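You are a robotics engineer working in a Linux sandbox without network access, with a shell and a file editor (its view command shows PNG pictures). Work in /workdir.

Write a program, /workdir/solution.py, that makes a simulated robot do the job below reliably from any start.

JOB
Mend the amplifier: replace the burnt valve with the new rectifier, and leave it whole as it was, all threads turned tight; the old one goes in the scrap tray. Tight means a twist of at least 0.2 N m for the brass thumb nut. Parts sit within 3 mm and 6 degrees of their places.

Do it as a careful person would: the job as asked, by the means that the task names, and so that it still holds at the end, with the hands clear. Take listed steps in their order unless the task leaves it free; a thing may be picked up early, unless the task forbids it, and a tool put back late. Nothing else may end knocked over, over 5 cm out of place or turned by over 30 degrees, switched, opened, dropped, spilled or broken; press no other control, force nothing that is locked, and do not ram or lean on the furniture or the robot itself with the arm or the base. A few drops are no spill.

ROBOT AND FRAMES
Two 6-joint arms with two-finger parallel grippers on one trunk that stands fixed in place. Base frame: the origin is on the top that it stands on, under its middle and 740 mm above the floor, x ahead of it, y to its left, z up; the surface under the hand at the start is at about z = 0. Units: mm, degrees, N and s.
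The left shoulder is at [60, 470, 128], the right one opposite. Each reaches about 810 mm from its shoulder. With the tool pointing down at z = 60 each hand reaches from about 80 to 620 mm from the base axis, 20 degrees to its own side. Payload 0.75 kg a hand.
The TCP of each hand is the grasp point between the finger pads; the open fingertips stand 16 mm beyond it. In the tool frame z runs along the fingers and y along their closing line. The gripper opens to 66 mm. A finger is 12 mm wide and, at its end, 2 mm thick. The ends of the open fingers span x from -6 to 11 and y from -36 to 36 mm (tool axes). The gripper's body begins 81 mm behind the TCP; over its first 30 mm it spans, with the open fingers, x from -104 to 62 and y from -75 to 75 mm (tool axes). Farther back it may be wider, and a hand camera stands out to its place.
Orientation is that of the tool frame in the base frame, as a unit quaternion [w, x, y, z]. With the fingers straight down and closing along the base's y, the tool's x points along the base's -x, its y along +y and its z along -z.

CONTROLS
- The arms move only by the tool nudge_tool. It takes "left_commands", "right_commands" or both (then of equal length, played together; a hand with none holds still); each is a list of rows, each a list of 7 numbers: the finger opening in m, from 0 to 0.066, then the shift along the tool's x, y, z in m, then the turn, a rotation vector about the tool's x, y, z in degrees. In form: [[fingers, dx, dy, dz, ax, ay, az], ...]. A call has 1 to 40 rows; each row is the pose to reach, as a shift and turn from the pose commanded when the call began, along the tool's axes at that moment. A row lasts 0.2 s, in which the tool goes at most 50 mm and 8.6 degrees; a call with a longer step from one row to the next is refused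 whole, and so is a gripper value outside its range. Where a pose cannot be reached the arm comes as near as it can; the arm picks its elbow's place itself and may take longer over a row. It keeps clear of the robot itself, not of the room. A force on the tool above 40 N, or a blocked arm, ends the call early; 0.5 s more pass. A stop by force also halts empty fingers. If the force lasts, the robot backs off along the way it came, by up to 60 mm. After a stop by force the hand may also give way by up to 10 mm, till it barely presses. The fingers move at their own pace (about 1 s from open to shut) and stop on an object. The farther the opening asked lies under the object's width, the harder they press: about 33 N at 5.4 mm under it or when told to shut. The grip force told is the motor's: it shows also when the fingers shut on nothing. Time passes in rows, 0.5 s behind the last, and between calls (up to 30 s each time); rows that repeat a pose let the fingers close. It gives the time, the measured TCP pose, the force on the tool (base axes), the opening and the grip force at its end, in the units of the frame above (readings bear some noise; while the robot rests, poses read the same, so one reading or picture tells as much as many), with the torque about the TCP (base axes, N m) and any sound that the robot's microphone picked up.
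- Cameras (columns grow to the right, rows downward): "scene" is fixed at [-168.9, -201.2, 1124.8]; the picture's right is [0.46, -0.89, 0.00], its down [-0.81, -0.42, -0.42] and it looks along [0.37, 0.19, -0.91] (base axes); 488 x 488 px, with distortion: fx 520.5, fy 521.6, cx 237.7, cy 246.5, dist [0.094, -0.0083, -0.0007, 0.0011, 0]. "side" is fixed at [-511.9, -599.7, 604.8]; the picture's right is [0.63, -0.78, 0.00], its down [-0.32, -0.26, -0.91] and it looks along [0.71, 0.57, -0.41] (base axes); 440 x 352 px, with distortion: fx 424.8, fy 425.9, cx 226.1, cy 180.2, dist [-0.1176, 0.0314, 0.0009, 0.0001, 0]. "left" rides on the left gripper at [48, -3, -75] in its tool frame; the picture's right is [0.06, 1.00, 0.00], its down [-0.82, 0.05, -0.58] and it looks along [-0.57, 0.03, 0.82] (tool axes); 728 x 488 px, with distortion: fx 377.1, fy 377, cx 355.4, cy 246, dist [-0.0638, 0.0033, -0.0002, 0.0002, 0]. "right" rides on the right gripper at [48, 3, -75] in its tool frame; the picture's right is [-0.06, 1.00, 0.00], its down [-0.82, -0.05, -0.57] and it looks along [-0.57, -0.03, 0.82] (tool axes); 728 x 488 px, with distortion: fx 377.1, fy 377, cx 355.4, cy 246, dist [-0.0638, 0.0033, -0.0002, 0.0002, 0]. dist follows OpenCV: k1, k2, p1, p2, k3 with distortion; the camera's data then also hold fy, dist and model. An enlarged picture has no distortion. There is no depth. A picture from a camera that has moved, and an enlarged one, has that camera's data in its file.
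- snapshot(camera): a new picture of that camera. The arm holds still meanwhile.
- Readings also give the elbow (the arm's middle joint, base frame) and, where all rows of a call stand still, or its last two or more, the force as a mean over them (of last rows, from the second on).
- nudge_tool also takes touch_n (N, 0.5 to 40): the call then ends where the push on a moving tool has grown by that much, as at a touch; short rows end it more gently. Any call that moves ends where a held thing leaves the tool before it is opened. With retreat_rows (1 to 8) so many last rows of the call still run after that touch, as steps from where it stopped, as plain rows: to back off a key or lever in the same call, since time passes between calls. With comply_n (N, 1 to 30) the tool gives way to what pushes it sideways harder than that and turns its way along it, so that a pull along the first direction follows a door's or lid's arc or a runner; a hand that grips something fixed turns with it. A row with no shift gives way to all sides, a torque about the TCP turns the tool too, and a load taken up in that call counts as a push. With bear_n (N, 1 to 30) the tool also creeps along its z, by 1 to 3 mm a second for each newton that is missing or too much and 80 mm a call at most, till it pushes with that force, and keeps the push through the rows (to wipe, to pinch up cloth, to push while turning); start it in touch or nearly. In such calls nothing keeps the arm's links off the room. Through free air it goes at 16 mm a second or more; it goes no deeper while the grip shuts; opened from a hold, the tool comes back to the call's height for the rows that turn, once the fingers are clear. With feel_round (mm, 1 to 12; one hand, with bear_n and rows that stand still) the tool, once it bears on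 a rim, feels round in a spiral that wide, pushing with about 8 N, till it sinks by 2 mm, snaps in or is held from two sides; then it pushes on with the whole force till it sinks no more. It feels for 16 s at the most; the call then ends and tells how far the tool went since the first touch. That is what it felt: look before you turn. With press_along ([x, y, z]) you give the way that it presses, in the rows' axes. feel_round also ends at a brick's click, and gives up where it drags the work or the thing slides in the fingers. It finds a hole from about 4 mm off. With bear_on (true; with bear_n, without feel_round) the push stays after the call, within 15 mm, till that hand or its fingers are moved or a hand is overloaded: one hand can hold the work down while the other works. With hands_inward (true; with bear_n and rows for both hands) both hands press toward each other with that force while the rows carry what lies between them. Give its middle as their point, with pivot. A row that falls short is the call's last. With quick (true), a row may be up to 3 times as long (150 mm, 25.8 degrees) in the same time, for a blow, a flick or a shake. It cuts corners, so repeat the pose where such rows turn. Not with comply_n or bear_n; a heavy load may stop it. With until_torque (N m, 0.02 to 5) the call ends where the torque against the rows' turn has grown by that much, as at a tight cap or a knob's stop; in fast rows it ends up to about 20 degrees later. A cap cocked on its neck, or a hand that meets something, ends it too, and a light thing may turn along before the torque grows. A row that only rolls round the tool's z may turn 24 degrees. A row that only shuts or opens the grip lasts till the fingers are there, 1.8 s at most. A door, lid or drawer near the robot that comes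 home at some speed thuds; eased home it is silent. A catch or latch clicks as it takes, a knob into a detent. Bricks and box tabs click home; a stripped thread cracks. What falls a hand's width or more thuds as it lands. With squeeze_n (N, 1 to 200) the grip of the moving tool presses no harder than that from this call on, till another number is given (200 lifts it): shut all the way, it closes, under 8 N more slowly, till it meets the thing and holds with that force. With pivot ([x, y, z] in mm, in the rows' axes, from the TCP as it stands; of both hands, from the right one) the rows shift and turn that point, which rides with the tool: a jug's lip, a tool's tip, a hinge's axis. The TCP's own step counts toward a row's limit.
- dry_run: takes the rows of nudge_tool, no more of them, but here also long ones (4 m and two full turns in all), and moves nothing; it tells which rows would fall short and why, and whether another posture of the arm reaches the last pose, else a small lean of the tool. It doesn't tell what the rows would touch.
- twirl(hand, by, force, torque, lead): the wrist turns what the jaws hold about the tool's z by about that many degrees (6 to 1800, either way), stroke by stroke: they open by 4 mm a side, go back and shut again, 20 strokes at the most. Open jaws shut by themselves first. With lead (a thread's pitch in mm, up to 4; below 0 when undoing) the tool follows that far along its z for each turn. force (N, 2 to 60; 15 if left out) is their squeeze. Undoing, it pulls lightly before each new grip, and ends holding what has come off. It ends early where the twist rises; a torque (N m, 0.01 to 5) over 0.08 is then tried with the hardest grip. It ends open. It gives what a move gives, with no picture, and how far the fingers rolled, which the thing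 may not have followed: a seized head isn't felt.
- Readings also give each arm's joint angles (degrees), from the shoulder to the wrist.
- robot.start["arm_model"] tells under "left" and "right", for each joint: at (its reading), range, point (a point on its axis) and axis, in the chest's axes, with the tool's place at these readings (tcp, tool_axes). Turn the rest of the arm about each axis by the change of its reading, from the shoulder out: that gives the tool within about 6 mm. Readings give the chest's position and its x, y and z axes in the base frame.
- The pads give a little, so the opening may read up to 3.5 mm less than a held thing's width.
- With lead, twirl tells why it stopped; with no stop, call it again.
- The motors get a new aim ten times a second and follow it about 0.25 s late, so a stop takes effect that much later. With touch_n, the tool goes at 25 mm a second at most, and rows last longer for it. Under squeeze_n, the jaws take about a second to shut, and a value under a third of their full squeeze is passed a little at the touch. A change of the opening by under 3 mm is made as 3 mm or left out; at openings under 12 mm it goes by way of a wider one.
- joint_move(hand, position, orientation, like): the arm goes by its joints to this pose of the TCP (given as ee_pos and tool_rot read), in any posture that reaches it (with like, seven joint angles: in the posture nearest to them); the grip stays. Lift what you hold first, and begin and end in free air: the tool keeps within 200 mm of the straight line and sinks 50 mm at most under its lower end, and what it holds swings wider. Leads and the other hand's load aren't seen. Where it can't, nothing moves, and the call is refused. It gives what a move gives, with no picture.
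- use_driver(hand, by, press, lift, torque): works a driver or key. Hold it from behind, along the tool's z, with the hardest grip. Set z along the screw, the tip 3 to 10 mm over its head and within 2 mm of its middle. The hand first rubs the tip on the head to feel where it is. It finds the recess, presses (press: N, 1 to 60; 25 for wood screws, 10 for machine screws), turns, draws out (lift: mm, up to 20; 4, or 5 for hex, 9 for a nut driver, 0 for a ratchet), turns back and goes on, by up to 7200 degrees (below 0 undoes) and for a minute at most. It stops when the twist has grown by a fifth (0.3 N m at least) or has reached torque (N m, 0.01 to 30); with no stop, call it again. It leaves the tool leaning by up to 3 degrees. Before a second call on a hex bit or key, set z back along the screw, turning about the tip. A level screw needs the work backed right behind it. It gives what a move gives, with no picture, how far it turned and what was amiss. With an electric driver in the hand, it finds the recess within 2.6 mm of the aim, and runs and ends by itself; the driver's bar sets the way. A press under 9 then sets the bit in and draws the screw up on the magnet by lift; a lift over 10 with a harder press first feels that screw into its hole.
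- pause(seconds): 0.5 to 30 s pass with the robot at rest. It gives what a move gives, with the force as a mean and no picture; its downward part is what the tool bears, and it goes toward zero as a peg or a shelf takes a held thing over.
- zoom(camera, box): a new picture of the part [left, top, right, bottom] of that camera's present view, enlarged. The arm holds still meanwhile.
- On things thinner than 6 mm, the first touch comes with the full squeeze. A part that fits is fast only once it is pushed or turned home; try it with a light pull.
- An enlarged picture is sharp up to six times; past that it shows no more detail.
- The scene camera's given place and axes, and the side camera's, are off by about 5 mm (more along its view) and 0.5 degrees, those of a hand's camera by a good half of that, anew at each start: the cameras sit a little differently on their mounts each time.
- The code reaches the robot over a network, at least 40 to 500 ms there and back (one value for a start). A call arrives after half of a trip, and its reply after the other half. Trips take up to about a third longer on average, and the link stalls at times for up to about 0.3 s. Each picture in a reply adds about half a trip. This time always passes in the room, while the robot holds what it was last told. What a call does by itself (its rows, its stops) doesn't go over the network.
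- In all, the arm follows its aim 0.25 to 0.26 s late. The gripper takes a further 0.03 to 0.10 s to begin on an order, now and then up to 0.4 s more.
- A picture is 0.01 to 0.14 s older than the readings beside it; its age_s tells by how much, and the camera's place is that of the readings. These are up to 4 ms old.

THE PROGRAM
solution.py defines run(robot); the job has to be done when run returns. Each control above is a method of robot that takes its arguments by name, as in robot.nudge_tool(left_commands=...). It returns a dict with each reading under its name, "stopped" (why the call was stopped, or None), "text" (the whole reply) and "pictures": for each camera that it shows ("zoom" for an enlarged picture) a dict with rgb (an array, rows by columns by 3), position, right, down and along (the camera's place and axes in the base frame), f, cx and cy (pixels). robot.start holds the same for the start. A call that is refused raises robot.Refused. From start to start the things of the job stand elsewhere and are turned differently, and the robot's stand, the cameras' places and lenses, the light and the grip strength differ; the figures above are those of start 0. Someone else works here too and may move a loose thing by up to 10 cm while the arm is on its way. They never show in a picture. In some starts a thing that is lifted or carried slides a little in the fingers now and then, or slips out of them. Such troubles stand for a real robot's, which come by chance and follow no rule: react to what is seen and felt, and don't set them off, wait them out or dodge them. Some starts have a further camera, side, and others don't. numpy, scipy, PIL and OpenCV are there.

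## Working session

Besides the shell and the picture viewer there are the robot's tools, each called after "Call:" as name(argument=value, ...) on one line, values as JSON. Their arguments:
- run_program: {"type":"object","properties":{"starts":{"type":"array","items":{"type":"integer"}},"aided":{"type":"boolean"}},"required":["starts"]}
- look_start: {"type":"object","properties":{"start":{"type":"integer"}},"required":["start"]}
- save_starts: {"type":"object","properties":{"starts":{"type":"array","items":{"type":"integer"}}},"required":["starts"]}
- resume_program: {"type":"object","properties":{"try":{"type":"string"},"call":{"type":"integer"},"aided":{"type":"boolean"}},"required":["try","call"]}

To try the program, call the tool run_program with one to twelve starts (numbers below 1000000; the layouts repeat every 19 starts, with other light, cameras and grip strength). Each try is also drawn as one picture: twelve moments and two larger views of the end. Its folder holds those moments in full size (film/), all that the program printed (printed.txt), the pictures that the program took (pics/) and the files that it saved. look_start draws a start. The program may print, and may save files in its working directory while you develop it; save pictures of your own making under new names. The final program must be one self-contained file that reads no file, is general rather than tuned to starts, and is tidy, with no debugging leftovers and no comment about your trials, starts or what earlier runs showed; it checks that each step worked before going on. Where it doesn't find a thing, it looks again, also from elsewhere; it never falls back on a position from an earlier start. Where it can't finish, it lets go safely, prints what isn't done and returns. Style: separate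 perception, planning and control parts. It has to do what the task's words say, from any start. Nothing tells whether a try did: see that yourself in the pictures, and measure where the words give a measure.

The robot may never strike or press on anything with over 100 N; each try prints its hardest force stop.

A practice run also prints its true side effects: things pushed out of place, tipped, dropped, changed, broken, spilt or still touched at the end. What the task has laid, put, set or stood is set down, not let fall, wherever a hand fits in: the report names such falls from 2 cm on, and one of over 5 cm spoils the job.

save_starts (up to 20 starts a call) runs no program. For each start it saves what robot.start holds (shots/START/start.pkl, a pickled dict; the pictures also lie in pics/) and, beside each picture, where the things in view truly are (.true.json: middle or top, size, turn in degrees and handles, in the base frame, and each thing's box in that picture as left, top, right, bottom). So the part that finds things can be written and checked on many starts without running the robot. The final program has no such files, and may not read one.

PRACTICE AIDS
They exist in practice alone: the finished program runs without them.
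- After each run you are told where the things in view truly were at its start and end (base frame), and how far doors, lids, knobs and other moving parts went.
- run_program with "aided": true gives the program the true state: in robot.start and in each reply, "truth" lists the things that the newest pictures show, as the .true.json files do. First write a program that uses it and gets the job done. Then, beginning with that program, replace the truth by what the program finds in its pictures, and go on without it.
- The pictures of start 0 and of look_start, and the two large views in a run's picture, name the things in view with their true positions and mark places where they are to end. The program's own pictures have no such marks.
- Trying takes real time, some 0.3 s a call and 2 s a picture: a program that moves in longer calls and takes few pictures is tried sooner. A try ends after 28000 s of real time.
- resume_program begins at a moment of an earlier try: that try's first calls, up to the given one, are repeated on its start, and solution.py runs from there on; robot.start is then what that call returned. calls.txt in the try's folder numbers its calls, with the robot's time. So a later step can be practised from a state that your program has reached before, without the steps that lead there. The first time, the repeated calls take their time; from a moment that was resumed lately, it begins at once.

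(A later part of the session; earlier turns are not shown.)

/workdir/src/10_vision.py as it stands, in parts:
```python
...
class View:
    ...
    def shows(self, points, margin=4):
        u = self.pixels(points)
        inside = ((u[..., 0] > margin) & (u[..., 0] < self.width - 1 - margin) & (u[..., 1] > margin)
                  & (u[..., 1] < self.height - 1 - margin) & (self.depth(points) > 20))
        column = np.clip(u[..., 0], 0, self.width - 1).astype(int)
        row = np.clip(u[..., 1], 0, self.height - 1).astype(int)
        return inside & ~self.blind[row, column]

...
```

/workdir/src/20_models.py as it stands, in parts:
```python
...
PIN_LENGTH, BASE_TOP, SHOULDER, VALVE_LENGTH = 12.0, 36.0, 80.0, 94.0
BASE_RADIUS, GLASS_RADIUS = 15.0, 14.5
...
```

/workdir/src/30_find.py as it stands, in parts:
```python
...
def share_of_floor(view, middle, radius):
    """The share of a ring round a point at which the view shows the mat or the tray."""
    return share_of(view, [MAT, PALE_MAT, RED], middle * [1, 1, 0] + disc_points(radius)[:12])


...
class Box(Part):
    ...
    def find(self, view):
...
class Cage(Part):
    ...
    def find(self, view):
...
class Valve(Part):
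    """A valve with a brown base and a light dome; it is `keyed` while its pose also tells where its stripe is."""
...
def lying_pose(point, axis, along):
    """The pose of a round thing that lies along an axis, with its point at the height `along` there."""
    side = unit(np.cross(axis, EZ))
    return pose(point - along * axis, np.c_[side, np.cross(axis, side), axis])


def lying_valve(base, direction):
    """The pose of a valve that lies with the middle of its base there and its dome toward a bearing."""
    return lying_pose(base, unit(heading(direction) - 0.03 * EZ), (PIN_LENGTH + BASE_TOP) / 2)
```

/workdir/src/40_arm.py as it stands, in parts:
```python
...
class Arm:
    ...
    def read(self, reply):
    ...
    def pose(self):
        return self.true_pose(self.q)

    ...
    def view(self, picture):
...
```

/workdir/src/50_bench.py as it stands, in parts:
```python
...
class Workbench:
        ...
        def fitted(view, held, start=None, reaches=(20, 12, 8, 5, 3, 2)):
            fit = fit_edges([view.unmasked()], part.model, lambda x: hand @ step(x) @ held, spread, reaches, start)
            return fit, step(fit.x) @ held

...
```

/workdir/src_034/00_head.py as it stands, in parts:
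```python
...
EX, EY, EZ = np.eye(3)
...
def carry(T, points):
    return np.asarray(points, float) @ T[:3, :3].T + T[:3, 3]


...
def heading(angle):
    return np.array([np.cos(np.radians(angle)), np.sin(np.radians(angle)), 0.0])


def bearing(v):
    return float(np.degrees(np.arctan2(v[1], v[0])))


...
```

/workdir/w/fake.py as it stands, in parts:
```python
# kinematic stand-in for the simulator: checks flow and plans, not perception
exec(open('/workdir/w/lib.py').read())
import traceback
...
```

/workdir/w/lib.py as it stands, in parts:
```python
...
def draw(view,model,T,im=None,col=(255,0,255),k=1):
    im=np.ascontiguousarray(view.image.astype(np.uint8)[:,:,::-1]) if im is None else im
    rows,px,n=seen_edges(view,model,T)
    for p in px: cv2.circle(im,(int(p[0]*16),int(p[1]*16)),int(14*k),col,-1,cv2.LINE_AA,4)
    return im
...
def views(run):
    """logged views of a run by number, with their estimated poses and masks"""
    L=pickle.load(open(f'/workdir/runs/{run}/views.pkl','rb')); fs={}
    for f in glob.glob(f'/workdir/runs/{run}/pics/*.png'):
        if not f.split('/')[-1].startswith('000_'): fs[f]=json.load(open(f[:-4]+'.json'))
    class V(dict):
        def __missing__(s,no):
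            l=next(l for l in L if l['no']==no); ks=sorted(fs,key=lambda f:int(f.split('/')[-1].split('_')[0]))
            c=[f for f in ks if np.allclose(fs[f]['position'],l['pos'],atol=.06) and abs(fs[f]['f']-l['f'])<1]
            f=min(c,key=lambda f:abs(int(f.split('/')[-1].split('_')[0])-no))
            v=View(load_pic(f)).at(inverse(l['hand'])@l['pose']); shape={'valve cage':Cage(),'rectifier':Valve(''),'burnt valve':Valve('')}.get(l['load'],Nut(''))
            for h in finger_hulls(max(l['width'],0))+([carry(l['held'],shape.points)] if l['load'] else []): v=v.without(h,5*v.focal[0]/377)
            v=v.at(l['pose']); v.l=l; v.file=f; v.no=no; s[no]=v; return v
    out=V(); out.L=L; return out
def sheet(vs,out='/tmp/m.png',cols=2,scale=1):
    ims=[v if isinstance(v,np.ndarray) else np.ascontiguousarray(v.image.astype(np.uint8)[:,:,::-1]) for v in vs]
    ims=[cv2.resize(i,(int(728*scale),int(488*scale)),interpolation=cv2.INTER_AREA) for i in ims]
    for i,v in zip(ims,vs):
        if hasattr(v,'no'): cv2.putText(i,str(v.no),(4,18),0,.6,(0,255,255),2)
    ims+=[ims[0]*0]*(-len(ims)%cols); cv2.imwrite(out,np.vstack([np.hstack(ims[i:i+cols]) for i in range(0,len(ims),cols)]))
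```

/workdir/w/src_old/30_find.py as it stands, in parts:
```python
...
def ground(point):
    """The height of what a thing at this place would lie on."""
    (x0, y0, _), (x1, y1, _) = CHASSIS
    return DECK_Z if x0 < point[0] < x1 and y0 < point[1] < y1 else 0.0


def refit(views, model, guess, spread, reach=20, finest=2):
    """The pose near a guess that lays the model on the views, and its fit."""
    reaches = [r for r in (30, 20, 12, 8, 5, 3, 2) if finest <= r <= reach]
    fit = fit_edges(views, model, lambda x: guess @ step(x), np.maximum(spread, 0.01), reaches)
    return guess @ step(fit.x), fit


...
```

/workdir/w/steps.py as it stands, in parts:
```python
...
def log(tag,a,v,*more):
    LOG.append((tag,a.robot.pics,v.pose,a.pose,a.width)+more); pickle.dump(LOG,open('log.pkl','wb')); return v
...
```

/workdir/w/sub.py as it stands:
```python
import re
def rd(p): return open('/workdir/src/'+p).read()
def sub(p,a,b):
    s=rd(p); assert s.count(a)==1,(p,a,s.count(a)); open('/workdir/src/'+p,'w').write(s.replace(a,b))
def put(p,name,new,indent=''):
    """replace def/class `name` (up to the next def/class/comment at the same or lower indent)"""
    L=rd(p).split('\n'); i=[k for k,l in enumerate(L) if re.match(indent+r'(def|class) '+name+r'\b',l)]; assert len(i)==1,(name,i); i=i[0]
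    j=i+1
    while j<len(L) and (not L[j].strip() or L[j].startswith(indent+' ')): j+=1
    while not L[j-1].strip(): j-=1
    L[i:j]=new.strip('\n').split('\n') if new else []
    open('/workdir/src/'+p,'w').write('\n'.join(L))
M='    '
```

View /tmp/m.png

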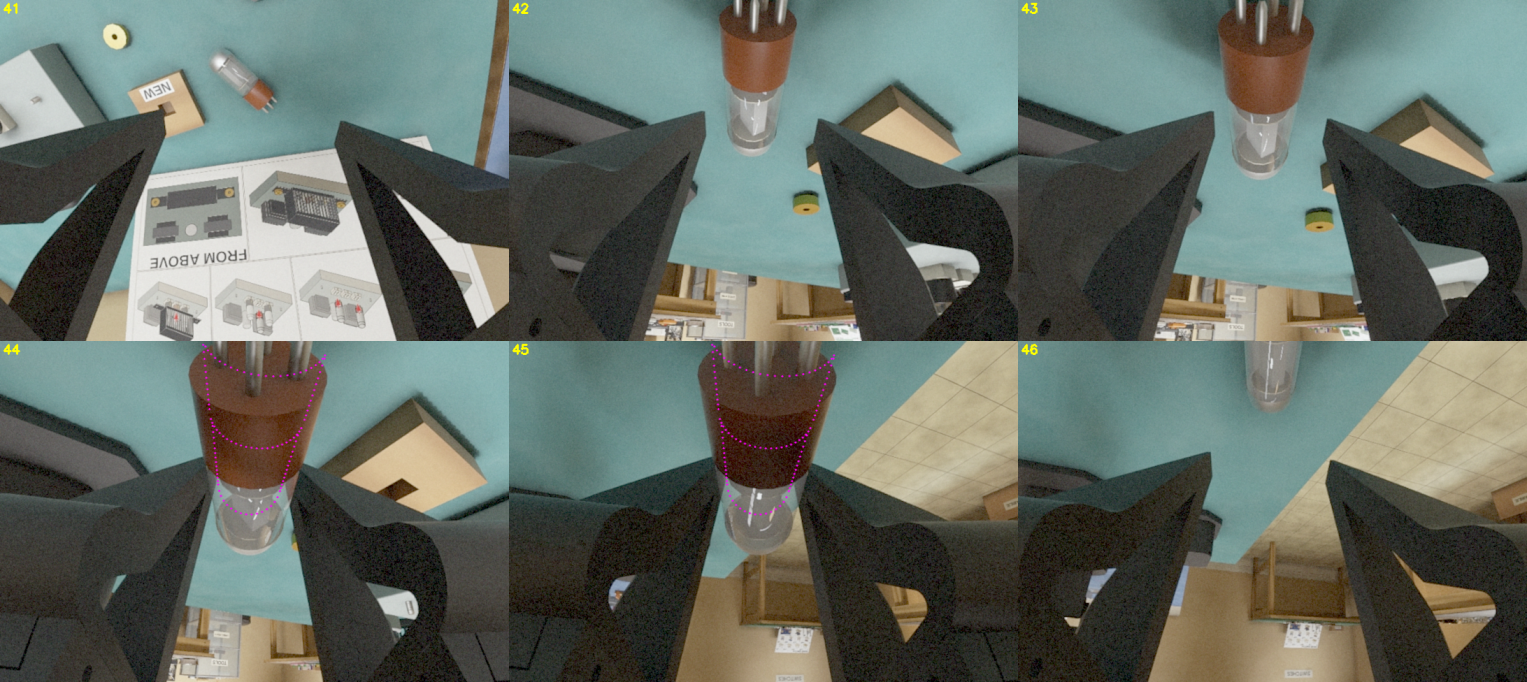

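```bash
cd /workdir && cat src/30_find.py; sed -n 425,545p runs/043_start79/log.txt | grep -v "command\|send" | cut -c1-190 | head -70
```

```text
# ======================================================================================
# Perception: finding the things
# ======================================================================================

def find_amplifier(views):
    """The bench frame in the base frame, as fixed cameras show it; None if they do not."""
    amplifier, found = Amplifier(), []
    for view in views:
        guesses = search_places([view], amplifier, np.array([220.0, 0, 0]), (200, 240), np.arange(-40.0, 41, 5), 8)
        for guess in itertools.islice(guesses, 4):
            fit = fit_edges([view], amplifier, lambda x: guess @ step(x), [15, 15, 3, 0.5, 0.5, 4], (6, 4, 3, 2))
            if fit.good(0.62, 200):
                found.append(step_of(guess @ step(fit.x)))
                break
    return step(np.mean(found, 0) * [1, 1, 0, 0, 0, 1]) if found else None


def white_balance(view, amplifier):
    """The gains for red, green and blue that give the amplifier's deck its true tint."""
    points = box_points(((-40, -135, DECK_Z), (120, 135, DECK_Z)), 6)
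    hidden = behind(points, view.eye, amplifier(view.eye)[1][1:], -4)
    colours = view.colours(points[view.shows(points) & ~hidden]) + 1
    colours = colours[colours.max(1) < 245]
    return DECK_TINT / np.median(colours / colours.mean(1, keepdims=True), 0) if len(colours) > 20 else np.ones(3)


def find_leaflet(view):
    """The pose of the leaflet's face, or None."""
    foot = find_outline([view.painted(PAPER)], leaflet_model, np.array([200.0, 250, 0]), (130, 260),
                        np.arange(-30.0, 31, 5), 50)
    return None if foot is None else foot @ LEAFLET_LEAN


def find_held_cage(wholes, closes, guess):
    """The pose of the cage over the amplifier, from whole views and enlarged ones of its flange; or None."""
    alone = [refit([view], flange_model, search_shift(view, flange_model, guess, 18), [2, 2, 2, 1, 1, 1], 8, 3)
             for view in closes]
    if not all(fit.good(0.55) for _, fit in alone):
        return None
    hole = np.array([0, STUD_Y, FLANGES[1][1][2]])
    across = [np.eye(3) - np.outer(ray, ray) for ray in
              (unit(carry(T, hole) - view.eye) for (T, _), view in zip(alone, closes))]
    normal = sum(across) + 0.003 * np.eye(3)
    shift = np.linalg.solve(normal, sum(A @ (view.eye - carry(guess, hole)) for A, view in zip(across, closes)))
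    T, fit = refit(wholes + closes, held_cage_model, shifted(guess, shift), [3, 3, 3, 2, 1, 1], 8)
    return T if fit.good(0.38, 150) else None


def share_of(view, colours, points):
    """The share of these points at which the view has one of the colours."""
    return float(sample(view.mask(*colours).astype(np.float32), view.pixels(points)).mean())


def share_of_floor(view, middle, radius):
    """The share of a ring round a point at which the view shows the mat or the tray."""
    return share_of(view, [MAT, PALE_MAT, RED], middle * [1, 1, 0] + disc_points(radius)[:12])


def valve_skin(view, valve, z0, z1):
    """Points on the side of a valve that faces the camera."""
    toward = bearing(carry(inverse(valve), view.eye))
    return carry(valve, [heading(toward + a) * GLASS_RADIUS + z * EZ
                         for a in range(-60, 61, 10) for z in np.linspace(z0, z1, 8)])


def dome_skin(view, valve):
    """Points on the part of a valve's dome that faces the camera."""
    middle = carry(valve, SHOULDER * EZ)
    out = np.array([unit(heading(a) + rise * EZ) for a in range(0, 360, 15) for rise in (0, 0.2, 0.5, 1, 2)])
    out = out @ valve[:3, :3].T
    facing = out @ unit(view.eye - middle)
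    return middle + 0.9 * GLASS_RADIUS * out[facing >= min(0.3, facing.max())]


def find_burnt_socket(view):
    """Which socket holds the valve whose dome is an even chalk white, not silver; None if that is not plain."""
    contrasts = {}
    for socket in (-1, 0, 1):
        points = dome_skin(view, seated_valve(socket))
        if view.shows(points).mean() < 0.6:
            return None
        dull, bright = np.percentile(view.colours(points[view.shows(points)]).mean(1), [15, 97])
        contrasts[socket] = 1 - dull / bright
    least, second, _ = sorted(contrasts.values())
    return min(contrasts, key=contrasts.get) if least < 0.82 * second - 0.03 else None


def stripe_bearing(view, valve):
    """The bearing, in the valve's frame, of the yellow stripe on its base; None if it does not show."""
    local = view.at(inverse(valve) @ view.pose)
    angles = bearing(local.eye) + np.arange(-68.0, 68.1)
    around = np.array([heading(a) for a in angles]) * (BASE_RADIUS + 0.3)
    points = around[:, None] + np.linspace(PIN_LENGTH + 5, BASE_TOP - 5, 12)[:, None] * EZ
    if local.shows(points).mean() < 0.9:
        return None
    red, green, blue = np.moveaxis(local.colours(points), -1, 0)
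    yellow = np.median((np.minimum(red, green) - blue) / (red + green + blue + 10), axis=1)
    yellow -= np.median(yellow)
    peak = yellow.argmax()
    band = np.flatnonzero((yellow > yellow[peak] / 2) & (abs(np.arange(len(angles)) - peak) < 22))
    if yellow[peak] < 0.08 or not 6 <= len(band) <= 30 or band[0] == 0 or band[-1] == len(angles) - 1:
        return None
    return float(wrap(angles[band].mean()))


class Mat:
    """Where the mat has been seen bare."""

    def __init__(self):
        self.views = []

    def add(self, view):
        self.views.append(view.painted(MAT, PALE_MAT))

    def bare(self, points):
        seen = np.zeros(np.shape(points)[:-1], bool)
        for view in self.views:
            seen |= view.shows(points) & (view.colours(points)[..., 0] > 160)
        return seen


class Part:
    """A loose thing with its last known pose; it is `lost` while that is in doubt.

    Its shape is made of boxes, rounded sideways by `radius`.  `width` is what the fingers
    read when they hold it.  Each kind has `find`, which gives its pose in a view, or None.
    A `twin` is another part that looks like it.
    """

    def __init__(self, name, model, boxes, radius=0.0, width=None):
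        self.name, self.model, self.boxes, self.radius, self.width = name, model, boxes, radius, width
        core = np.vstack([box_points(box, 26) for box in boxes])
        self.points = np.vstack([core + rim for rim in disc_points(radius, 8)[:8]]) if radius else core
        self.centre = (self.points.min(0) + self.points.max(0)) / 2
        self.pose, self.lost, self.twin = None, True, None

    @property
    def middle(self):
        return carry(self.pose, self.centre)

    @property
    def upright(self):
        return self.pose[2, 2] > 0.9

    def stays(self, view):
        """Whether a view has the part where it was."""
        T, fit = refit([view], self.model, self.pose, [3, 3, 3, 1, 1, 1], 12)
        return fit.good(0.5, 20) and np.linalg.norm((carry(T, self.centre) - self.middle)[:2]) < 3.5

    def is_twin(self, T):
        size = np.ptp(self.points, axis=0).max()
        return self.twin.pose is not None and np.linalg.norm(carry(T, self.centre) - self.twin.middle) < 0.7 * size


class Box(Part):
    """A plain box of certain colours that stands on the mat."""

    def __init__(self, name, box, colours, walls=None):
        super().__init__(name, box_model(box), walls or [box])
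        self.colours, self.size = colours, np.subtract(box[1], box[0])

    def find(self, view):
        x, y, z = self.size
        places = view.patches(self.colours, z / 2, (0.3 * x * y, 1.9 * x * y))
        for place in places + ([] if self.pose is None else [self.middle]):
            T = find_outline([view.painted(*self.colours)], self.model, place * [1, 1, 0], (y / 3, y / 3),
                             np.arange(-90.0, 90, 6), 0.25 * (x + y))
            if T is not None:
                return T
        return None

    def stays(self, view):
        """Whether a view, which may show only a part of the box, has it where it was."""
        low, high = self.points.min(0), self.points.max(0)
        outer, inner = (view.outline(carry(self.pose, box_points((low - rim, high + rim)))) & ~view.blind
                        for rim in np.array([(8, 8, 0), (-8, -8, 0)]))
        wrong = (view.mask(*self.colours) & ~outer) | (view.mask(MAT) & inner)
        return wrong.sum() < 0.03 * inner.sum()


class Cage(Part):
    """The valve cage; its frame is the bench frame when it is in its place."""

    def __init__(self):
        super().__init__("valve cage", cage_model, [CAGE] + FLANGES, width=53.4)

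    def find(self, view):
        last = level(self.pose)
        guesses = [self.pose, shifted(last, (ground(last[:3, 3]) - DECK_Z - last[2, 3]) * EZ)]
        for guess in itertools.chain(guesses, self.elsewhere(view)):
            T, fit = refit([view], self.model, guess, [6, 6, 4, 1.5, 1.5, 4])
            if fit.good(0.7, 70):
                return T
        return None

    def elsewhere(self, view):
        ahead = view.on_level((view.width / 2, view.height / 3), 0.0)
        yaws = bearing(self.pose[:3, 0]) + np.arange(-85.0, 86, 5)
        yield from itertools.islice(search_places([view], self.model, ahead - DECK_Z * EZ, (160, 160), yaws, 8), 3)


class Nut(Part):
    """A brass thumb nut.  It may lie on its hub, on its top or on its rim."""

    def __init__(self, name):
        super().__init__(name, nut_model, [((0, 0, 0), (0, 0, NUT_HEIGHT))], NUT_RADIUS, 23.3)

    def find(self, view):
        colours = [BRASS, PALE_BRASS if view.mask(PALE_MAT).mean() > 0.03 else GLARE]
        brass, found = view.mask(*colours), []
        hulls = [np.vstack([disc_points(radius)[:12] + z * EZ for z in (z0, z1)])
                 for radius, z0, z1 in ((NUT_RADIUS, NUT_HUB, NUT_HEIGHT), (HUB_RADIUS, 0, NUT_HUB))]

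        def overlap(T):
            shape = np.any([view.outline(carry(T, hull)) for hull in hulls], 0) & ~view.blind
            around = view.outline(carry(T, self.centre) + box_points(((-18,) * 3, (18,) * 3), 36))
            return (shape & brass).sum() / max((shape | (brass & around)).sum(), 1)

        places = [self.middle] + [place for z in (0.0, DECK_Z) for place in view.patches(colours, z + 9, (150, 1100))
                                  if ground(place) == z]
        for place in places:
            high, low, middle = (view.on_level(view.pixels(place), ground(place) + z) for z in (8, 5, NUT_RADIUS))
            on_rim = sorted((lying_pose(middle, heading(a), 8) for a in range(0, 360, 15)), key=overlap)[-6:]
            for guess in [pose(high - 8 * EZ), pose(low + 8 * EZ, turn(180 * EX))] + on_rim:
                spread = [4, 4, 3, 0, 0, 0] if abs(guess[2, 2]) > 0.5 else [4, 1, 4, 0, 8, 0]
                T, fit = refit([view], whole_nut_model, guess, spread, 12)
                if fit.good(0.45, 25) and overlap(T) > 0.5 and self.rests(view, T) and not self.is_twin(T):
                    as_it_was = not self.lost and T[:3, 2] @ self.pose[:3, 2] > 0.9
                    way = np.linalg.norm(T[:3, 3] - self.pose[:3, 3])
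                    found.append((fit.support + overlap(T) + 0.08 * as_it_was - way / 1000, T))
        return max(found, key=lambda pair: pair[0])[1] if found else None

    def rests(self, view, T):
        """Whether a pose lies on the amplifier's deck, on the mat or in the tray."""
        middle = carry(T, self.centre)
        if ground(middle):
            return abs(middle[2] - 12 - DECK_Z) < 12
        return share_of_floor(view, middle, NUT_RADIUS + 12) > 0.4


class Valve(Part):
    """A valve with a brown base and a light dome; it is `keyed` while its pose also tells where its stripe is."""

    def __init__(self, name):
        super().__init__(name, valve_model, [((0, 0, 0), (0, 0, VALVE_LENGTH))], BASE_RADIUS, 26.7)
        self.keyed = False

    def fitted(self, view, guess):
        return refit([view], self.model, guess, [5, 5, 2, 0.5, 0.5, 0] if guess[2, 2] > 0.9 else [5, 5, 5, 5, 5, 0])

    def find(self, view):
        if self.pose is not None:
            T, fit = self.fitted(view, self.pose)
            base = share_of(view, [DIM_BROWN], valve_skin(view, T, PIN_LENGTH + 3, BASE_TOP - 3))
            if fit.good(0.68, 45) or (fit.good(0.52, 35) and base > 0.5):
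                return T
        self.keyed = False
        return self.find_anew(view)

    def find_anew(self, view):
        slopes = Slopes(view, 2.0)
        brown, light, wood = (view.mask(*c).astype(np.float32) for c in ([DIM_BROWN], [GREY, BEIGE], [WOOD]))

        def merit(T):
            rows, pixels, normals = seen_edges(view, self.model, T)
            if len(rows) < 60:
                return -1.0
            base, dome, glass = (sample(mask, view.pixels(points)).mean() for mask, points in (
                (brown, valve_skin(view, T, PIN_LENGTH + 3, BASE_TOP - 3)), (light, dome_skin(view, T)),
                (wood, valve_skin(view, T, BASE_TOP + 25, SHOULDER))))
            return slopes.score(pixels, normals, rows[:, 9]) + min(base, 0.4 + dome) - glass

        def plausible(T):
            middle = carry(T, self.centre)
            if (self.is_twin(T) or behind(middle[None], view.eye, [CHASSIS])[0] or view.depth(middle) > 520
                    or view.shows(carry(T, self.points)).mean() < 0.8):
                return False
            return ground(middle) or share_of_floor(view, middle, 55) > 0.15

        guesses = []
        for z, colour in itertools.product((0.0, DECK_Z), (BROWN, RUST)):
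            for base in view.patches([colour], z + BASE_RADIUS, (150, 1300)):
                if ground(base) == z:
                    guesses += sorted((lying_valve(base, d) for d in range(0, 360, 8)), key=merit)[-3:]
        for base in view.patches([DIM_BROWN], 24, (100, 1300)):
            away = unit((base - view.eye) * [1, 1, 0])
            if not behind(base[None], view.eye, [CHASSIS])[0]:
                guesses.append(max((pose(base + by * away - 24 * EZ) for by in range(0, 18, 3)), key=merit))
        found = [self.fitted(view, self.fitted(view, guess)[0]) for guess in sorted(guesses, key=merit)[-6:]]
        found = [(fit.support + merit(T), T) for T, fit in found if fit.good(0.65, 55) and plausible(T)]
        return max([(1.7, None)] + found, key=lambda pair: pair[0])[1]


def lying_pose(point, axis, along):
    """The pose of a round thing that lies along an axis, with its point at the height `along` there."""
    side = unit(np.cross(axis, EZ))
    return pose(point - along * axis, np.c_[side, np.cross(axis, side), axis])


def lying_valve(base, direction):
    """The pose of a valve that lies with the middle of its base there and its dome toward a bearing."""
    return lying_pose(base, unit(heading(direction) - 0.03 * EZ), (PIN_LENGTH + BASE_TOP) / 2)
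 193   572 =spot  scrap tray pic31 -> True mid [ 100.  -279.9   14.8] true [ 100. -280.   15.] yaw -90.0 tilt 0 
 193   572   fits 0.98/102 0.88/93 0.98/99
 193   572 #### STEP 6 put the new rectifier in
 193   572 >rest  R
 193   572  >travel  R T([  57.3 -506.8  350. ] b-180.0 z[ 0.  0. -1.])
 194   575   . r [  55.6 -509.1  348.1] z [0.4 0.7] f-0.2 F [-0.5 -0.2 -3.4] Tz 0.04 w 66.0 gf 0.0 
 194   575 >take_lying  L rectifier True
 194   575  >approach  L rectifier  50 28
 194   575   =lying_grip L  rectifier True -> None  
 194   575   =lying_grip L  rectifier False -> (T([ 60.6 327.8  20.7] b27.5 z[-22.4 -11.6  -0.9]),42)  
 194   575   >travel  L T([ 80.1 338.   65.6] b27.5 z[-22.4 -11.6  -0.9]) 42
 195   582    . l [ 98.7 340.5 112. ] z [-19.4  -9.9] f-124.5 F [ 2.  -1.4  2.3] Tz 0.01 w 41.0 gf 0.2 
 196   584    . l [ 80.9 337.7  65.5] z [-22.3 -11.6] f-152.2 F [ 1.4 -1.5  2.1] Tz 0.02 w 41.0 gf 0.0 
 197   584   pic 32 left 
 197   584   sight L False 1.00/6 1.00/6 moved [0. 0. 0. 0. 0. 0.]
 197   584   =spot  rectifier pic32 -> True mid [ 76.1 333.9  12.4] true [ 70. 331.  14.] yaw -64.0 tilt 93 
 197   584     fits 0.56/65
 197   584   >settle L T([ 75.5 333.7  50.8] b29.5 z[-20.6 -11.9  -0.9]) within=0.70
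 198   585    . l [ 76.4 334.2  51.1] z [-20.6 -11.8] f-150.7 F [ 5.9 -0.1 -1.5] Tz -0.10 w 41.0 gf 0.0 
 199   586    . l [ 75.6 333.4  51.6] z [-20.6 -12.1] f-150.4 F [ 5.2  0.6 -0.9] Tz 0.00 w 41.0 gf 0.2 
 199   586   =settle -> 0.39  
 200   586   pic 33 left 
 200   586   =stays rectifier pic33 -> False  
 201   588   . l [ 82.2 338.5  68.8] z [-21.1 -11.9] f-150.7 F [-0.3 -1.3 -5.1] Tz 0.00 w 41.0 gf 0.1 
 201   588   =lying_grip L  rectifier True -> None  
 201   588   =lying_grip L  rectifier False -> (T([ 63.6 326.8  20.6] b29.6 z[-20.6 -11.7  -0.9]),42)  
 201   588   >travel  L T([ 81.7 337.1  66.1] b29.6 z[-20.6 -11.7  -0.9]) 42
 202   591    . l [ 82.9 337.8  67.3] z [-20.3 -12. ] f-150.3 F [ 6.2  0.7 -1.2] Tz -0.13 w 41.0 gf 0.1 
 203   591   pic 34 left 
 203   591   sight L False 1.00/6 1.00/6 moved [0. 0. 0. 0. 0. 0.]
 203   591   =spot  rectifier pic34 -> False mid [ 76.1 333.9  12.4] true [ 70. 331.  14.] yaw -64.0 tilt 93 
 203   591     fits 0.57/69 0.56/68 0.54/44 0.66/52 0.65/51 0.99/76 0.57/69 0.58/70 0.49/40 0.55/46 0.55/67 0.54/65
 203   591   >search  L rectifier
 203   591    >look_at  L [ 76.1 333.9  10. ] 330 -21.81
 203   591     >travel  L T([ 33.3 355.4 250.5] b158.2 z[ 0. -0. -1.]) 66.00
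 204   597      . l [ 37.6 351.7 240. ] z [-0.7 -0.4] f-29.2 F [ 0.8  1.5 -3.6] Tz -0.06 w 66.0 gf 0.1 
 205   598      . l [ 34.4 355.4 250.2] z [-0.3  0.1] f-21.9 F [ 1.3 -0.3 -3.7] Tz -0.09 w 66.0 gf 0.1 
 206   598     pic 35 left 
 206   598     sight L True 1.00/61 moved [-0.1 -0.2  0.  -0.   0.   0.1]
 206   598    =look_at -> pic35  
 206   598    =spot  rectifier pic35 -> True mid [ 73.3 330.2   5.1] true [ 70. 331.  14.] yaw -64.0 tilt 93 
 206   598      fits 0.71/89
 206   598   =lying_grip L  rectifier True -> None  
 206   598   =lying_grip L  rectifier False -> (T([ 63.6 324.7  20.6] b29.6 z[-20.2 -11.5  -0.9]),42)  
 206   598   >travel  L T([ 81.3 334.8  66.3] b29.6 z[-20.2 -11.5  -0.9]) 42
 207   605    . l [ 82.2 334.3  78.6] z [-19.3 -10.7] f-143.3 F [ 1.1 -0.5  2.3] Tz 0.03 w 42.0 gf 0.0 
 208   606    . l [ 82.5 334.3  67.2] z [-20.1 -11.6] f-150.4 F [ 0.9 -1.2  3. ] Tz 0.00 w 42.0 gf 0.0 
 209   606   pic 36 left 
 209   606   sight L False 1.00/6 1.00/6 moved [0. 0. 0. 0. 0. 0.]
 209   606   =spot  rectifier pic36 -> False mid [ 73.3 330.2   5.1] true [ 70. 331.  14.] yaw -64.0 tilt 93 
 209   606     fits 0.97/75 0.97/75 0.53/42 0.61/48 0.60/71 0.64/76 0.51/64 0.54/68 0.54/68 0.56/70 0.53/66 0.56/70
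 209   606   >search  L rectifier
 209   606    >look_at  L [ 73.3 330.2  10. ] 330 -23.08
 209   606     >travel  L T([ 31.  352.7 250.5] b156.9 z[ 0. -0. -1.]) 66.00
 210   613      . l [ 35.7 350.5 241.4] z [-1.  -0.5] f-30.0 F [ 1.1  1.7 -4.5] Tz -0.07 w 66.0 gf 0.1 
 211   614      . l [ 30.4 352.7 248.5] z [-0.1  0.1] f-23.2 F [ 1.1  1.3 -3.3] Tz -0.05 w 66.0 gf 0.1 
 212   614     pic 37 left 
 212   614     sight L True 0.99/71 moved [-0.  -0.2 -0.1  0.   0.   0. ]
 212   614    =look_at -> pic37  
 212   614    =spot  rectifier pic37 -> True mid [ 74.3 330.3   2.5] true [ 70. 331.  14.] yaw -64.0 tilt 93 
 212   614      fits 0.73/91
 212   614   =lying_grip L  rectifier True -> None  
 212   614   =lying_grip L  rectifier False -> (T([ 65.3 325.2  20.5] b29.5 z[-19.4 -11.   -0.9]),42)  
 212   614   >travel  L T([ 82.3 334.8  66.6] b29.5 z[-19.4 -11.   -0.9]) 42
 213   621    . l [ 84.  333.2  78.2] z [-19.1 -10.2] f-143.8 F [ 1.  -1.6  2.9] Tz 0.02 w 42.0 gf 0.1 
 214   622    . l [ 82.6 334.3  67.1] z [-19.6 -11. ] f-150.5 F [ 0.5 -0.8  1.9] Tz 0.04 w 42.0 gf 0.1 
 215   622   pic 38 left 
 215   622   sight L False 1.00/5 1.00/5 moved [0. 0. 0. 0. 0. 0.]
 215   622   =spot  rectifier pic38 -> False mid [ 74.3 330.3   2.5] true [ 70. 331.  14.] yaw -64.0 tilt 93 
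 215   622     fits 0.53/42 0.59/47 0.99/77 0.99/77 0.59/70 0.63/75 0.40/50 0.59/74 0.49/61 0.63/80 0.46/58 0.49/61
```

```bash
cd /workdir && export OMP_NUM_THREADS=1 && sed -n '/^def fit_edges/,/^def search_camera_turn/p' src/10_vision.py && cat > /tmp/v9.py <<'E'
exec(open('/workdir/w/lib.py').read())
V=views('043_start79')
ims=[]
r=Valve('r'); r.twin=Valve('b'); T=r.find(V[9]); print(carry(T,r.centre), T[:3,2])
T0=T
for no in (32,33,34,35,36,37):
    v=V[no]; im=np.ascontiguousarray((255*(v.image/255.)**0.5).astype(np.uint8)[:,:,::-1])
    T,fit=r.fitted(v,T0); print(no,carry(T,r.centre).round(1),T[:3,2].round(2),round(fit.support,2),fit.count if hasattr(fit,'count') else '', v.shows(carry(T,r.points)).mean().round(2), round(share_of_floor(v,carry(T,r.centre),55),2))
    im=draw(v,valve_model,T,im)
    cv2.putText(im,str(no),(4,18),0,.6,(0,255,255),2)
    ims.append(im)
sheet(ims,scale=.7,cols=3)
E
python3 /tmp/v9.py
```

```text
def fit_edges(views, model, place, spread, reaches, start=None):
    """Find x so that the model at the pose place(x) lies on the edges of the views.

    `spread` holds the standard deviations (or the covariance) of x about zero, and
    `reaches` how many pixels far each round looks.
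    """
    spread = np.asarray(spread, float)
    prior = np.linalg.inv(spread) if spread.ndim == 2 else np.diag(spread ** -2.0)
    x = np.zeros(len(prior)) if start is None else np.array(start, float)
    for reach in reaches:
        found = []
        for view in views:
            rows, pixels, normals = seen_edges(view, model, place(x))
            if len(rows):
                offsets, weights = nearest_edges(view.image, pixels, normals, rows[:, 9], reach)
                found.append((view, rows[:, :3], pixels + offsets[:, None] * normals, normals, weights))
        if not found:
            return Fit(x, np.linalg.inv(prior))

        def misses(x):
            T = place(x)
            return np.concatenate([((goal - view.pixels(carry(T, points))) * normals).sum(1)
                                   for view, points, goal, normals, _ in found])

        weights, scale = np.concatenate([f[4] for f in found]), max(0.5, reach / 5)
        for _ in range(3):
            miss = misses(x)
            slopes = np.stack([(miss - misses(x + 0.01 * e)) / 0.01 for e in np.eye(len(x))], 1)
            w = weights / (scale ** 2 + miss ** 2) / 4
            normal = slopes.T @ (slopes * w[:, None]) + prior
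            x = x + np.linalg.solve(normal, slopes.T @ (w * miss) - prior @ x)
    on_edge = (abs(misses(x)) < max(1.0, reaches[-1] / 3)) & (weights > 0.3)
    glaring = np.concatenate([view.colours(carry(place(x), points)).min(1) > 240 for view, points, *_ in found])
    telling = max((on_edge | ~glaring).sum(), 0.6 * len(on_edge))
    return Fit(x, np.linalg.inv(normal), float(on_edge.sum() / telling), int(on_edge.sum()))


class Slopes:
    """Smoothed colour gradients of a view, to score many placements of a model at once."""

    def __init__(self, view, blur):
        self.view = view
        smooth = cv2.GaussianBlur(np.sqrt(view.image + 8), (0, 0), blur) * (blur / 2.5)
        self.gx, self.gy = cv2.Sobel(smooth, -1, 1, 0) / 8, cv2.Sobel(smooth, -1, 0, 1) / 8
        for g in (self.gx, self.gy):
            g[view.blind] = 0
            g[[0, -1]] = 0
            g[:, [0, -1]] = 0

    def score(self, pixels, normals, polarity):
        column = np.clip(pixels[..., 0] + 0.5, 0, self.view.width - 1).astype(int)
        row = np.clip(pixels[..., 1] + 0.5, 0, self.view.height - 1).astype(int)
        gx, gy = self.gx[row, column], self.gy[row, column]
        nx, ny = normals[:, 0, None].astype(np.float32), normals[:, 1, None].astype(np.float32)
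        across, along = gx * nx + gy * ny, gx * ny - gy * nx
        size = np.sqrt((across ** 2).mean(-1)) * (across.mean(-1) * polarity >= 0)
        return np.clip((size - 2 * np.sqrt((along ** 2).mean(-1))) / 0.15, 0, 1).mean(-1)


def search_camera_turn(view, model, span=10.0, roll=8.0):
[ 71.13 333.3    7.47] [-0.89 -0.46 -0.07]
32 [ 76.1 333.9  12.4] [-0.87 -0.49 -0.1 ] 0.56 65 0.78 0.83
33 [ 74.9 333.1  11.6] [-0.86 -0.49 -0.1 ] 0.43 52 0.8 0.75
34 [ 74.6 332.7  11.5] [-0.86 -0.49 -0.12] 0.48 58 0.8 0.83
35 [ 71.5 331.    7.8] [-0.89 -0.45 -0.05] 0.66 84 1.0 1.0
36 [ 75.1 332.7  11.7] [-0.86 -0.5  -0.12] 0.51 60 0.78 0.77
37 [ 70.8 331.    9.8] [-0.89 -0.45 -0.05] 0.71 90 1.0 1.0
```

View /tmp/m.png

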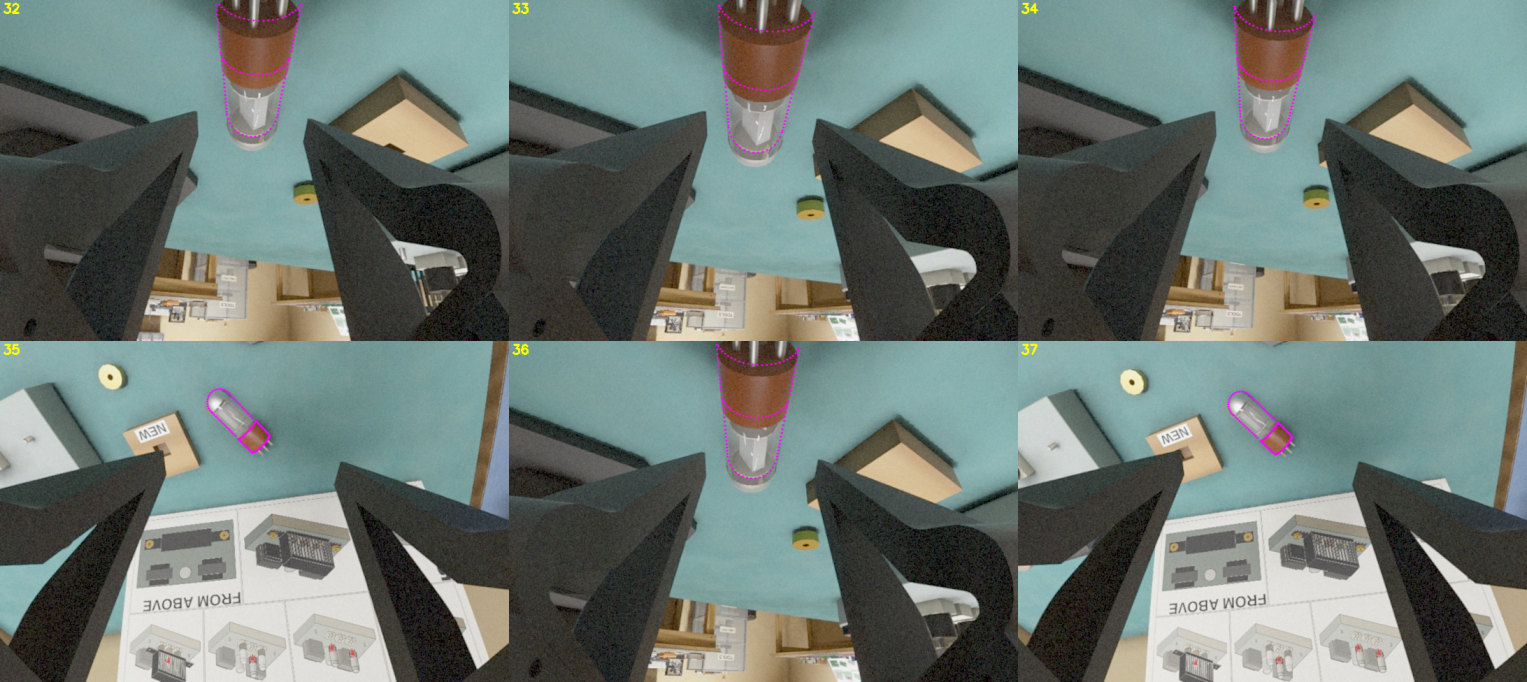

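```bash
cd /workdir && export OMP_NUM_THREADS=1 && cp -r src src_043b && cat > /tmp/v10.py <<'E'
exec(open('/workdir/w/lib.py').read())
import re
runs=[os.path.basename(r) for r in sorted(glob.glob('runs/0[34]*_start*'))]
res=[]
for run in runs:
    try: t=open(f'runs/{run}/log.txt').read()
    except: continue
    if not os.path.exists(f'runs/{run}/views.pkl'): continue
    ev=re.findall(r'=spot  rectifier pic(\d+) -> (\w+) mid \[([^\]]*)\] true \[([^\]]*)\] yaw \S+ tilt (\d+)',t)
    ev=[e for e in ev if 80<int(e[4])<100]
    if len(ev)<2: continue
    V=views(run); r=Valve('r'); r.twin=Valve('b'); out=[]
    for no,ok,mid,true,tilt in ev[:7]:
        true=np.array(true.split(),float)
        try: v=V[int(no)]
        except: continue
        T=r.find(v)
        if T is not None:
            r.pose=T; d=carry(T,r.centre)-true; out.append(f'{no}:{np.hypot(*d[:2]):.0f}/{d[2]:+.0f}'); res.append((np.hypot(*d[:2]),d[2]))
        else: out.append(f'{no}:-'+('' if ok=='False' else '!'))
    print(run,' '.join(out),flush=True)
res=np.array(res); print(len(res),np.percentile(res[:,0],[50,90,97]),np.percentile(abs(res[:,1]),[50,90,97]))
E
(python3 /tmp/v10.py > /tmp/v10_old.txt 2>&1 &) ; sleep 8
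cat > /tmp/ed.py <<'E'
exec(open('/workdir/w/sub.py').read())
sub('30_find.py','''        return refit([view], self.model, guess, [5, 5, 2, 0.5, 0.5, 0] if guess[2, 2] > 0.9 else [5, 5, 5, 5, 5, 0])

    def find(self, view):
        if self.pose is not None:
            T, fit = self.fitted(view, self.pose)
''','''        if abs(guess[2, 2]) > 0.9:
            return refit([view], self.model, guess, [5, 5, 2, 0.5, 0.5, 0])
        return refit([view], self.model, lying_pose(guess[:3, 3], guess[:3, 2], 0), [5, 2, 5, 3, 5, 0])

    def close_by(self):
        """Where to look first: where the valve was and, if it lies, flat on the ground about there."""
        base, direction = carry(self.pose, (PIN_LENGTH + BASE_TOP) / 2 * EZ), bearing(self.pose[:3, 2])
        base[2] = ground(base) + BASE_RADIUS
        flat = [] if self.upright else [lying_valve(base + by * heading(direction), direction) for by in (0, -7, 7)]
        return flat + [self.pose]

    def find(self, view):
        if self.pose is not None:
            fits = [self.fitted(view, guess) for guess in self.close_by()]
            T, fit = max(fits, key=lambda pair: pair[1].support + 0.04 * (pair is fits[0]))
''')
sub('30_find.py','or view.shows(carry(T, self.points)).mean() < 0.8):','or view.shows(carry(T, self.points)).mean() < 0.7):')
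E
python3 /tmp/ed.py; python3 /tmp/v10.py > /tmp/v10_new.txt 2>&1; sleep 5; paste -d'\n' /tmp/v10_old.txt /tmp/v10_new.txt | cut -c1-120 | tail -64
```

```text
032_start57 8:2/-4 29:2/-0
032_start57 8:1/-1 29:2/+0
032_start60 9:2/-8 30:1/-1 33:- 34:1/-2 35:2/+0
032_start60 9:1/-3 30:1/-1 33:- 34:1/-2 35:2/+0
032_start61 9:1/-2 29:1/-1
032_start61 9:1/-1 29:0/-1
032_start63 9:3/-4 29:0/+0 32:2/-0 33:1/-2
032_start63 9:2/-3 29:0/+0 32:2/-0 33:1/-1
032_start65 8:5/-3 28:2/-2
032_start65 8:7/-0 28:2/-1
032_start66 9:1/-3 29:1/-0
032_start66 9:1/-2 29:1/-0
032_start67 8:2/-2 29:0/+1 32:1/+1 33:2/+1
032_start67 8:1/-1 29:0/+1 32:1/+1 33:2/+1
032_start68 8:3/-7 30:1/-1
032_start68 8:1/-2 30:1/-0
032_start69 8:2/-1 33:1/+1 36:1/+1 37:1/+1
032_start69 8:1/-1 33:1/+1 36:1/+1 37:1/+1
032_start70 8:2/-7 30:1/-1
032_start70 8:1/-2 30:0/-0
032_start72 8:2/-7 30:0/-5
032_start72 8:1/-4 30:1/+1
032_start73 9:2/-3 30:1/-1
032_start73 9:1/-2 30:1/-0
034_start67 8:1/-2 31:0/+0 35:0/+1 36:1/-0
034_start67 8:1/-1 31:0/+0 35:0/+0 36:1/-0
034_start68 8:1/-9 32:- 33:1/-9 34:0/-0
034_start68 8:1/-3 32:1/+0 33:1/-2 34:0/+0
034_start74 8:4/-3 31:0/-1
034_start74 8:-! 31:0/-1
034_start75 8:1/-1 31:0/-0
034_start75 8:1/-0 31:0/-0
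034_start76 8:1/-2 31:2/-0
034_start76 8:1/-2 31:2/-0
034_start77 8:4/-4 32:- 33:1/-3 34:-
034_start77 8:1/-1 32:- 33:1/-2 34:-
034_start79 9:2/-7 32:7/-2 34:- 35:3/-11 36:- 37:3/-10 38:-
034_start79 9:1/-3 32:2/-1 34:2/-1 35:1/-1 36:2/-1 37:1/-2 38:2/-1
034_start81 9:2/-3 32:0/-1
034_start81 9:1/-2 32:1/-0
034_start82 9:2/-5 31:1/-1 35:1/+2 36:2/+0
034_start82 9:2/-4 31:1/+0 35:1/+2 36:2/+0
034_start83 8:1/-4 31:0/+0
034_start83 8:0/-2 31:0/+0
043_start107 8:1/-2 31:1/+1 35:1/+1 36:2/+1
043_start107 8:1/-1 31:1/+1 35:1/+1 36:2/+1
043_start112 8:5/-3 29:2/-1
043_start112 8:5/-3 29:1/+0
043_start122 8:1/-1 31:1/+0
043_start122 8:1/-1 31:1/+0
043_start132 8:2/-4 33:0/+1
043_start132 8:1/-3 33:0/+1
043_start144 8:2/-10 31:2/-4
043_start144 8:1/-6 31:0/-1
043_start154 8:3/-8 31:1/-0
043_start154 8:1/-4 31:1/-0
043_start76 8:1/-2 31:2/-0
043_start76 8:1/-1 31:2/-0
043_start78 8:3/-6 32:1/-0 36:2/-1 37:3/+0
043_start78 8:1/-4 32:1/-0 36:2/-1 37:3/+0
043_start79 9:3/-7 32:7/-2 34:- 35:3/-9 36:- 37:4/-11 38:-
043_start79 9:1/-1 32:1/-1 34:1/-1 35:1/-1 36:1/-1 37:1/-2 38:1/-1
83 [1.44 3.35 5.08] [1.53 7.53 9.59]
89 [1.02 2.15 2.68] [0.84 2.56 3.96]
```

```bash
cd /workdir && export OMP_NUM_THREADS=1 && grep -h -- "-!\|:- \|:-$" /tmp/v10_new.txt; cat > /tmp/v9.py <<'E'
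exec(open('/workdir/w/lib.py').read())
ims=[]
for run,first,nos in (('034_start74',None,(8,)),('034_start77',8,(32,33,34)),('032_start60',9,(33,))):
    V=views(run); r=Valve('r'); r.twin=Valve('b')
    if first: r.pose=r.find(V[first])
    for no in nos:
        v=V[no]; im=np.ascontiguousarray(v.image.astype(np.uint8)[:,:,::-1])
        F=[]; fe=fit_edges
        def g(*x,**k): q=fe(*x,**k); F.append(f'{q.support:.2f}/{q.count}'); return q
        globals()['fit_edges']=g; T=r.find(v); globals()['fit_edges']=fe
        print(run,no,T is not None,F)
        if r.pose is not None: im=draw(v,valve_model,r.fitted(v,r.close_by()[0])[0] if T is None else T,im)
        cv2.putText(im,run[-2:]+':'+str(no),(4,18),0,.6,(0,255,255),2)
        ims.append(im)
sheet(ims,scale=.7,cols=3)
E
python3 /tmp/v9.py
```

```text
032_start60 9:1/-3 30:1/-1 33:- 34:1/-2 35:2/+0
034_start74 8:-! 31:0/-1
034_start77 8:1/-1 32:- 33:1/-2 34:-
034_start74 8 False ['0.63/81', '0.64/82', '0.51/64', '0.54/67', '0.66/85', '0.65/83', '0.66/85', '0.62/80', '0.63/81', '0.63/81', '0.63/79', '0.62/79']
034_start77 32 False ['0.60/25', '0.60/25', '0.45/33', '0.62/26']
034_start77 33 True ['0.89/111', '0.87/109', '0.88/110', '0.87/109']
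034_start77 34 False ['0.58/26', '0.68/27', '0.40/33', '0.60/28']
032_start60 33 False ['0.00/0', '0.00/0', '0.00/0', '0.00/0', '0.41/19', '0.37/17', '0.18/8', '0.38/23', '0.63/32', '0.63/32']
```

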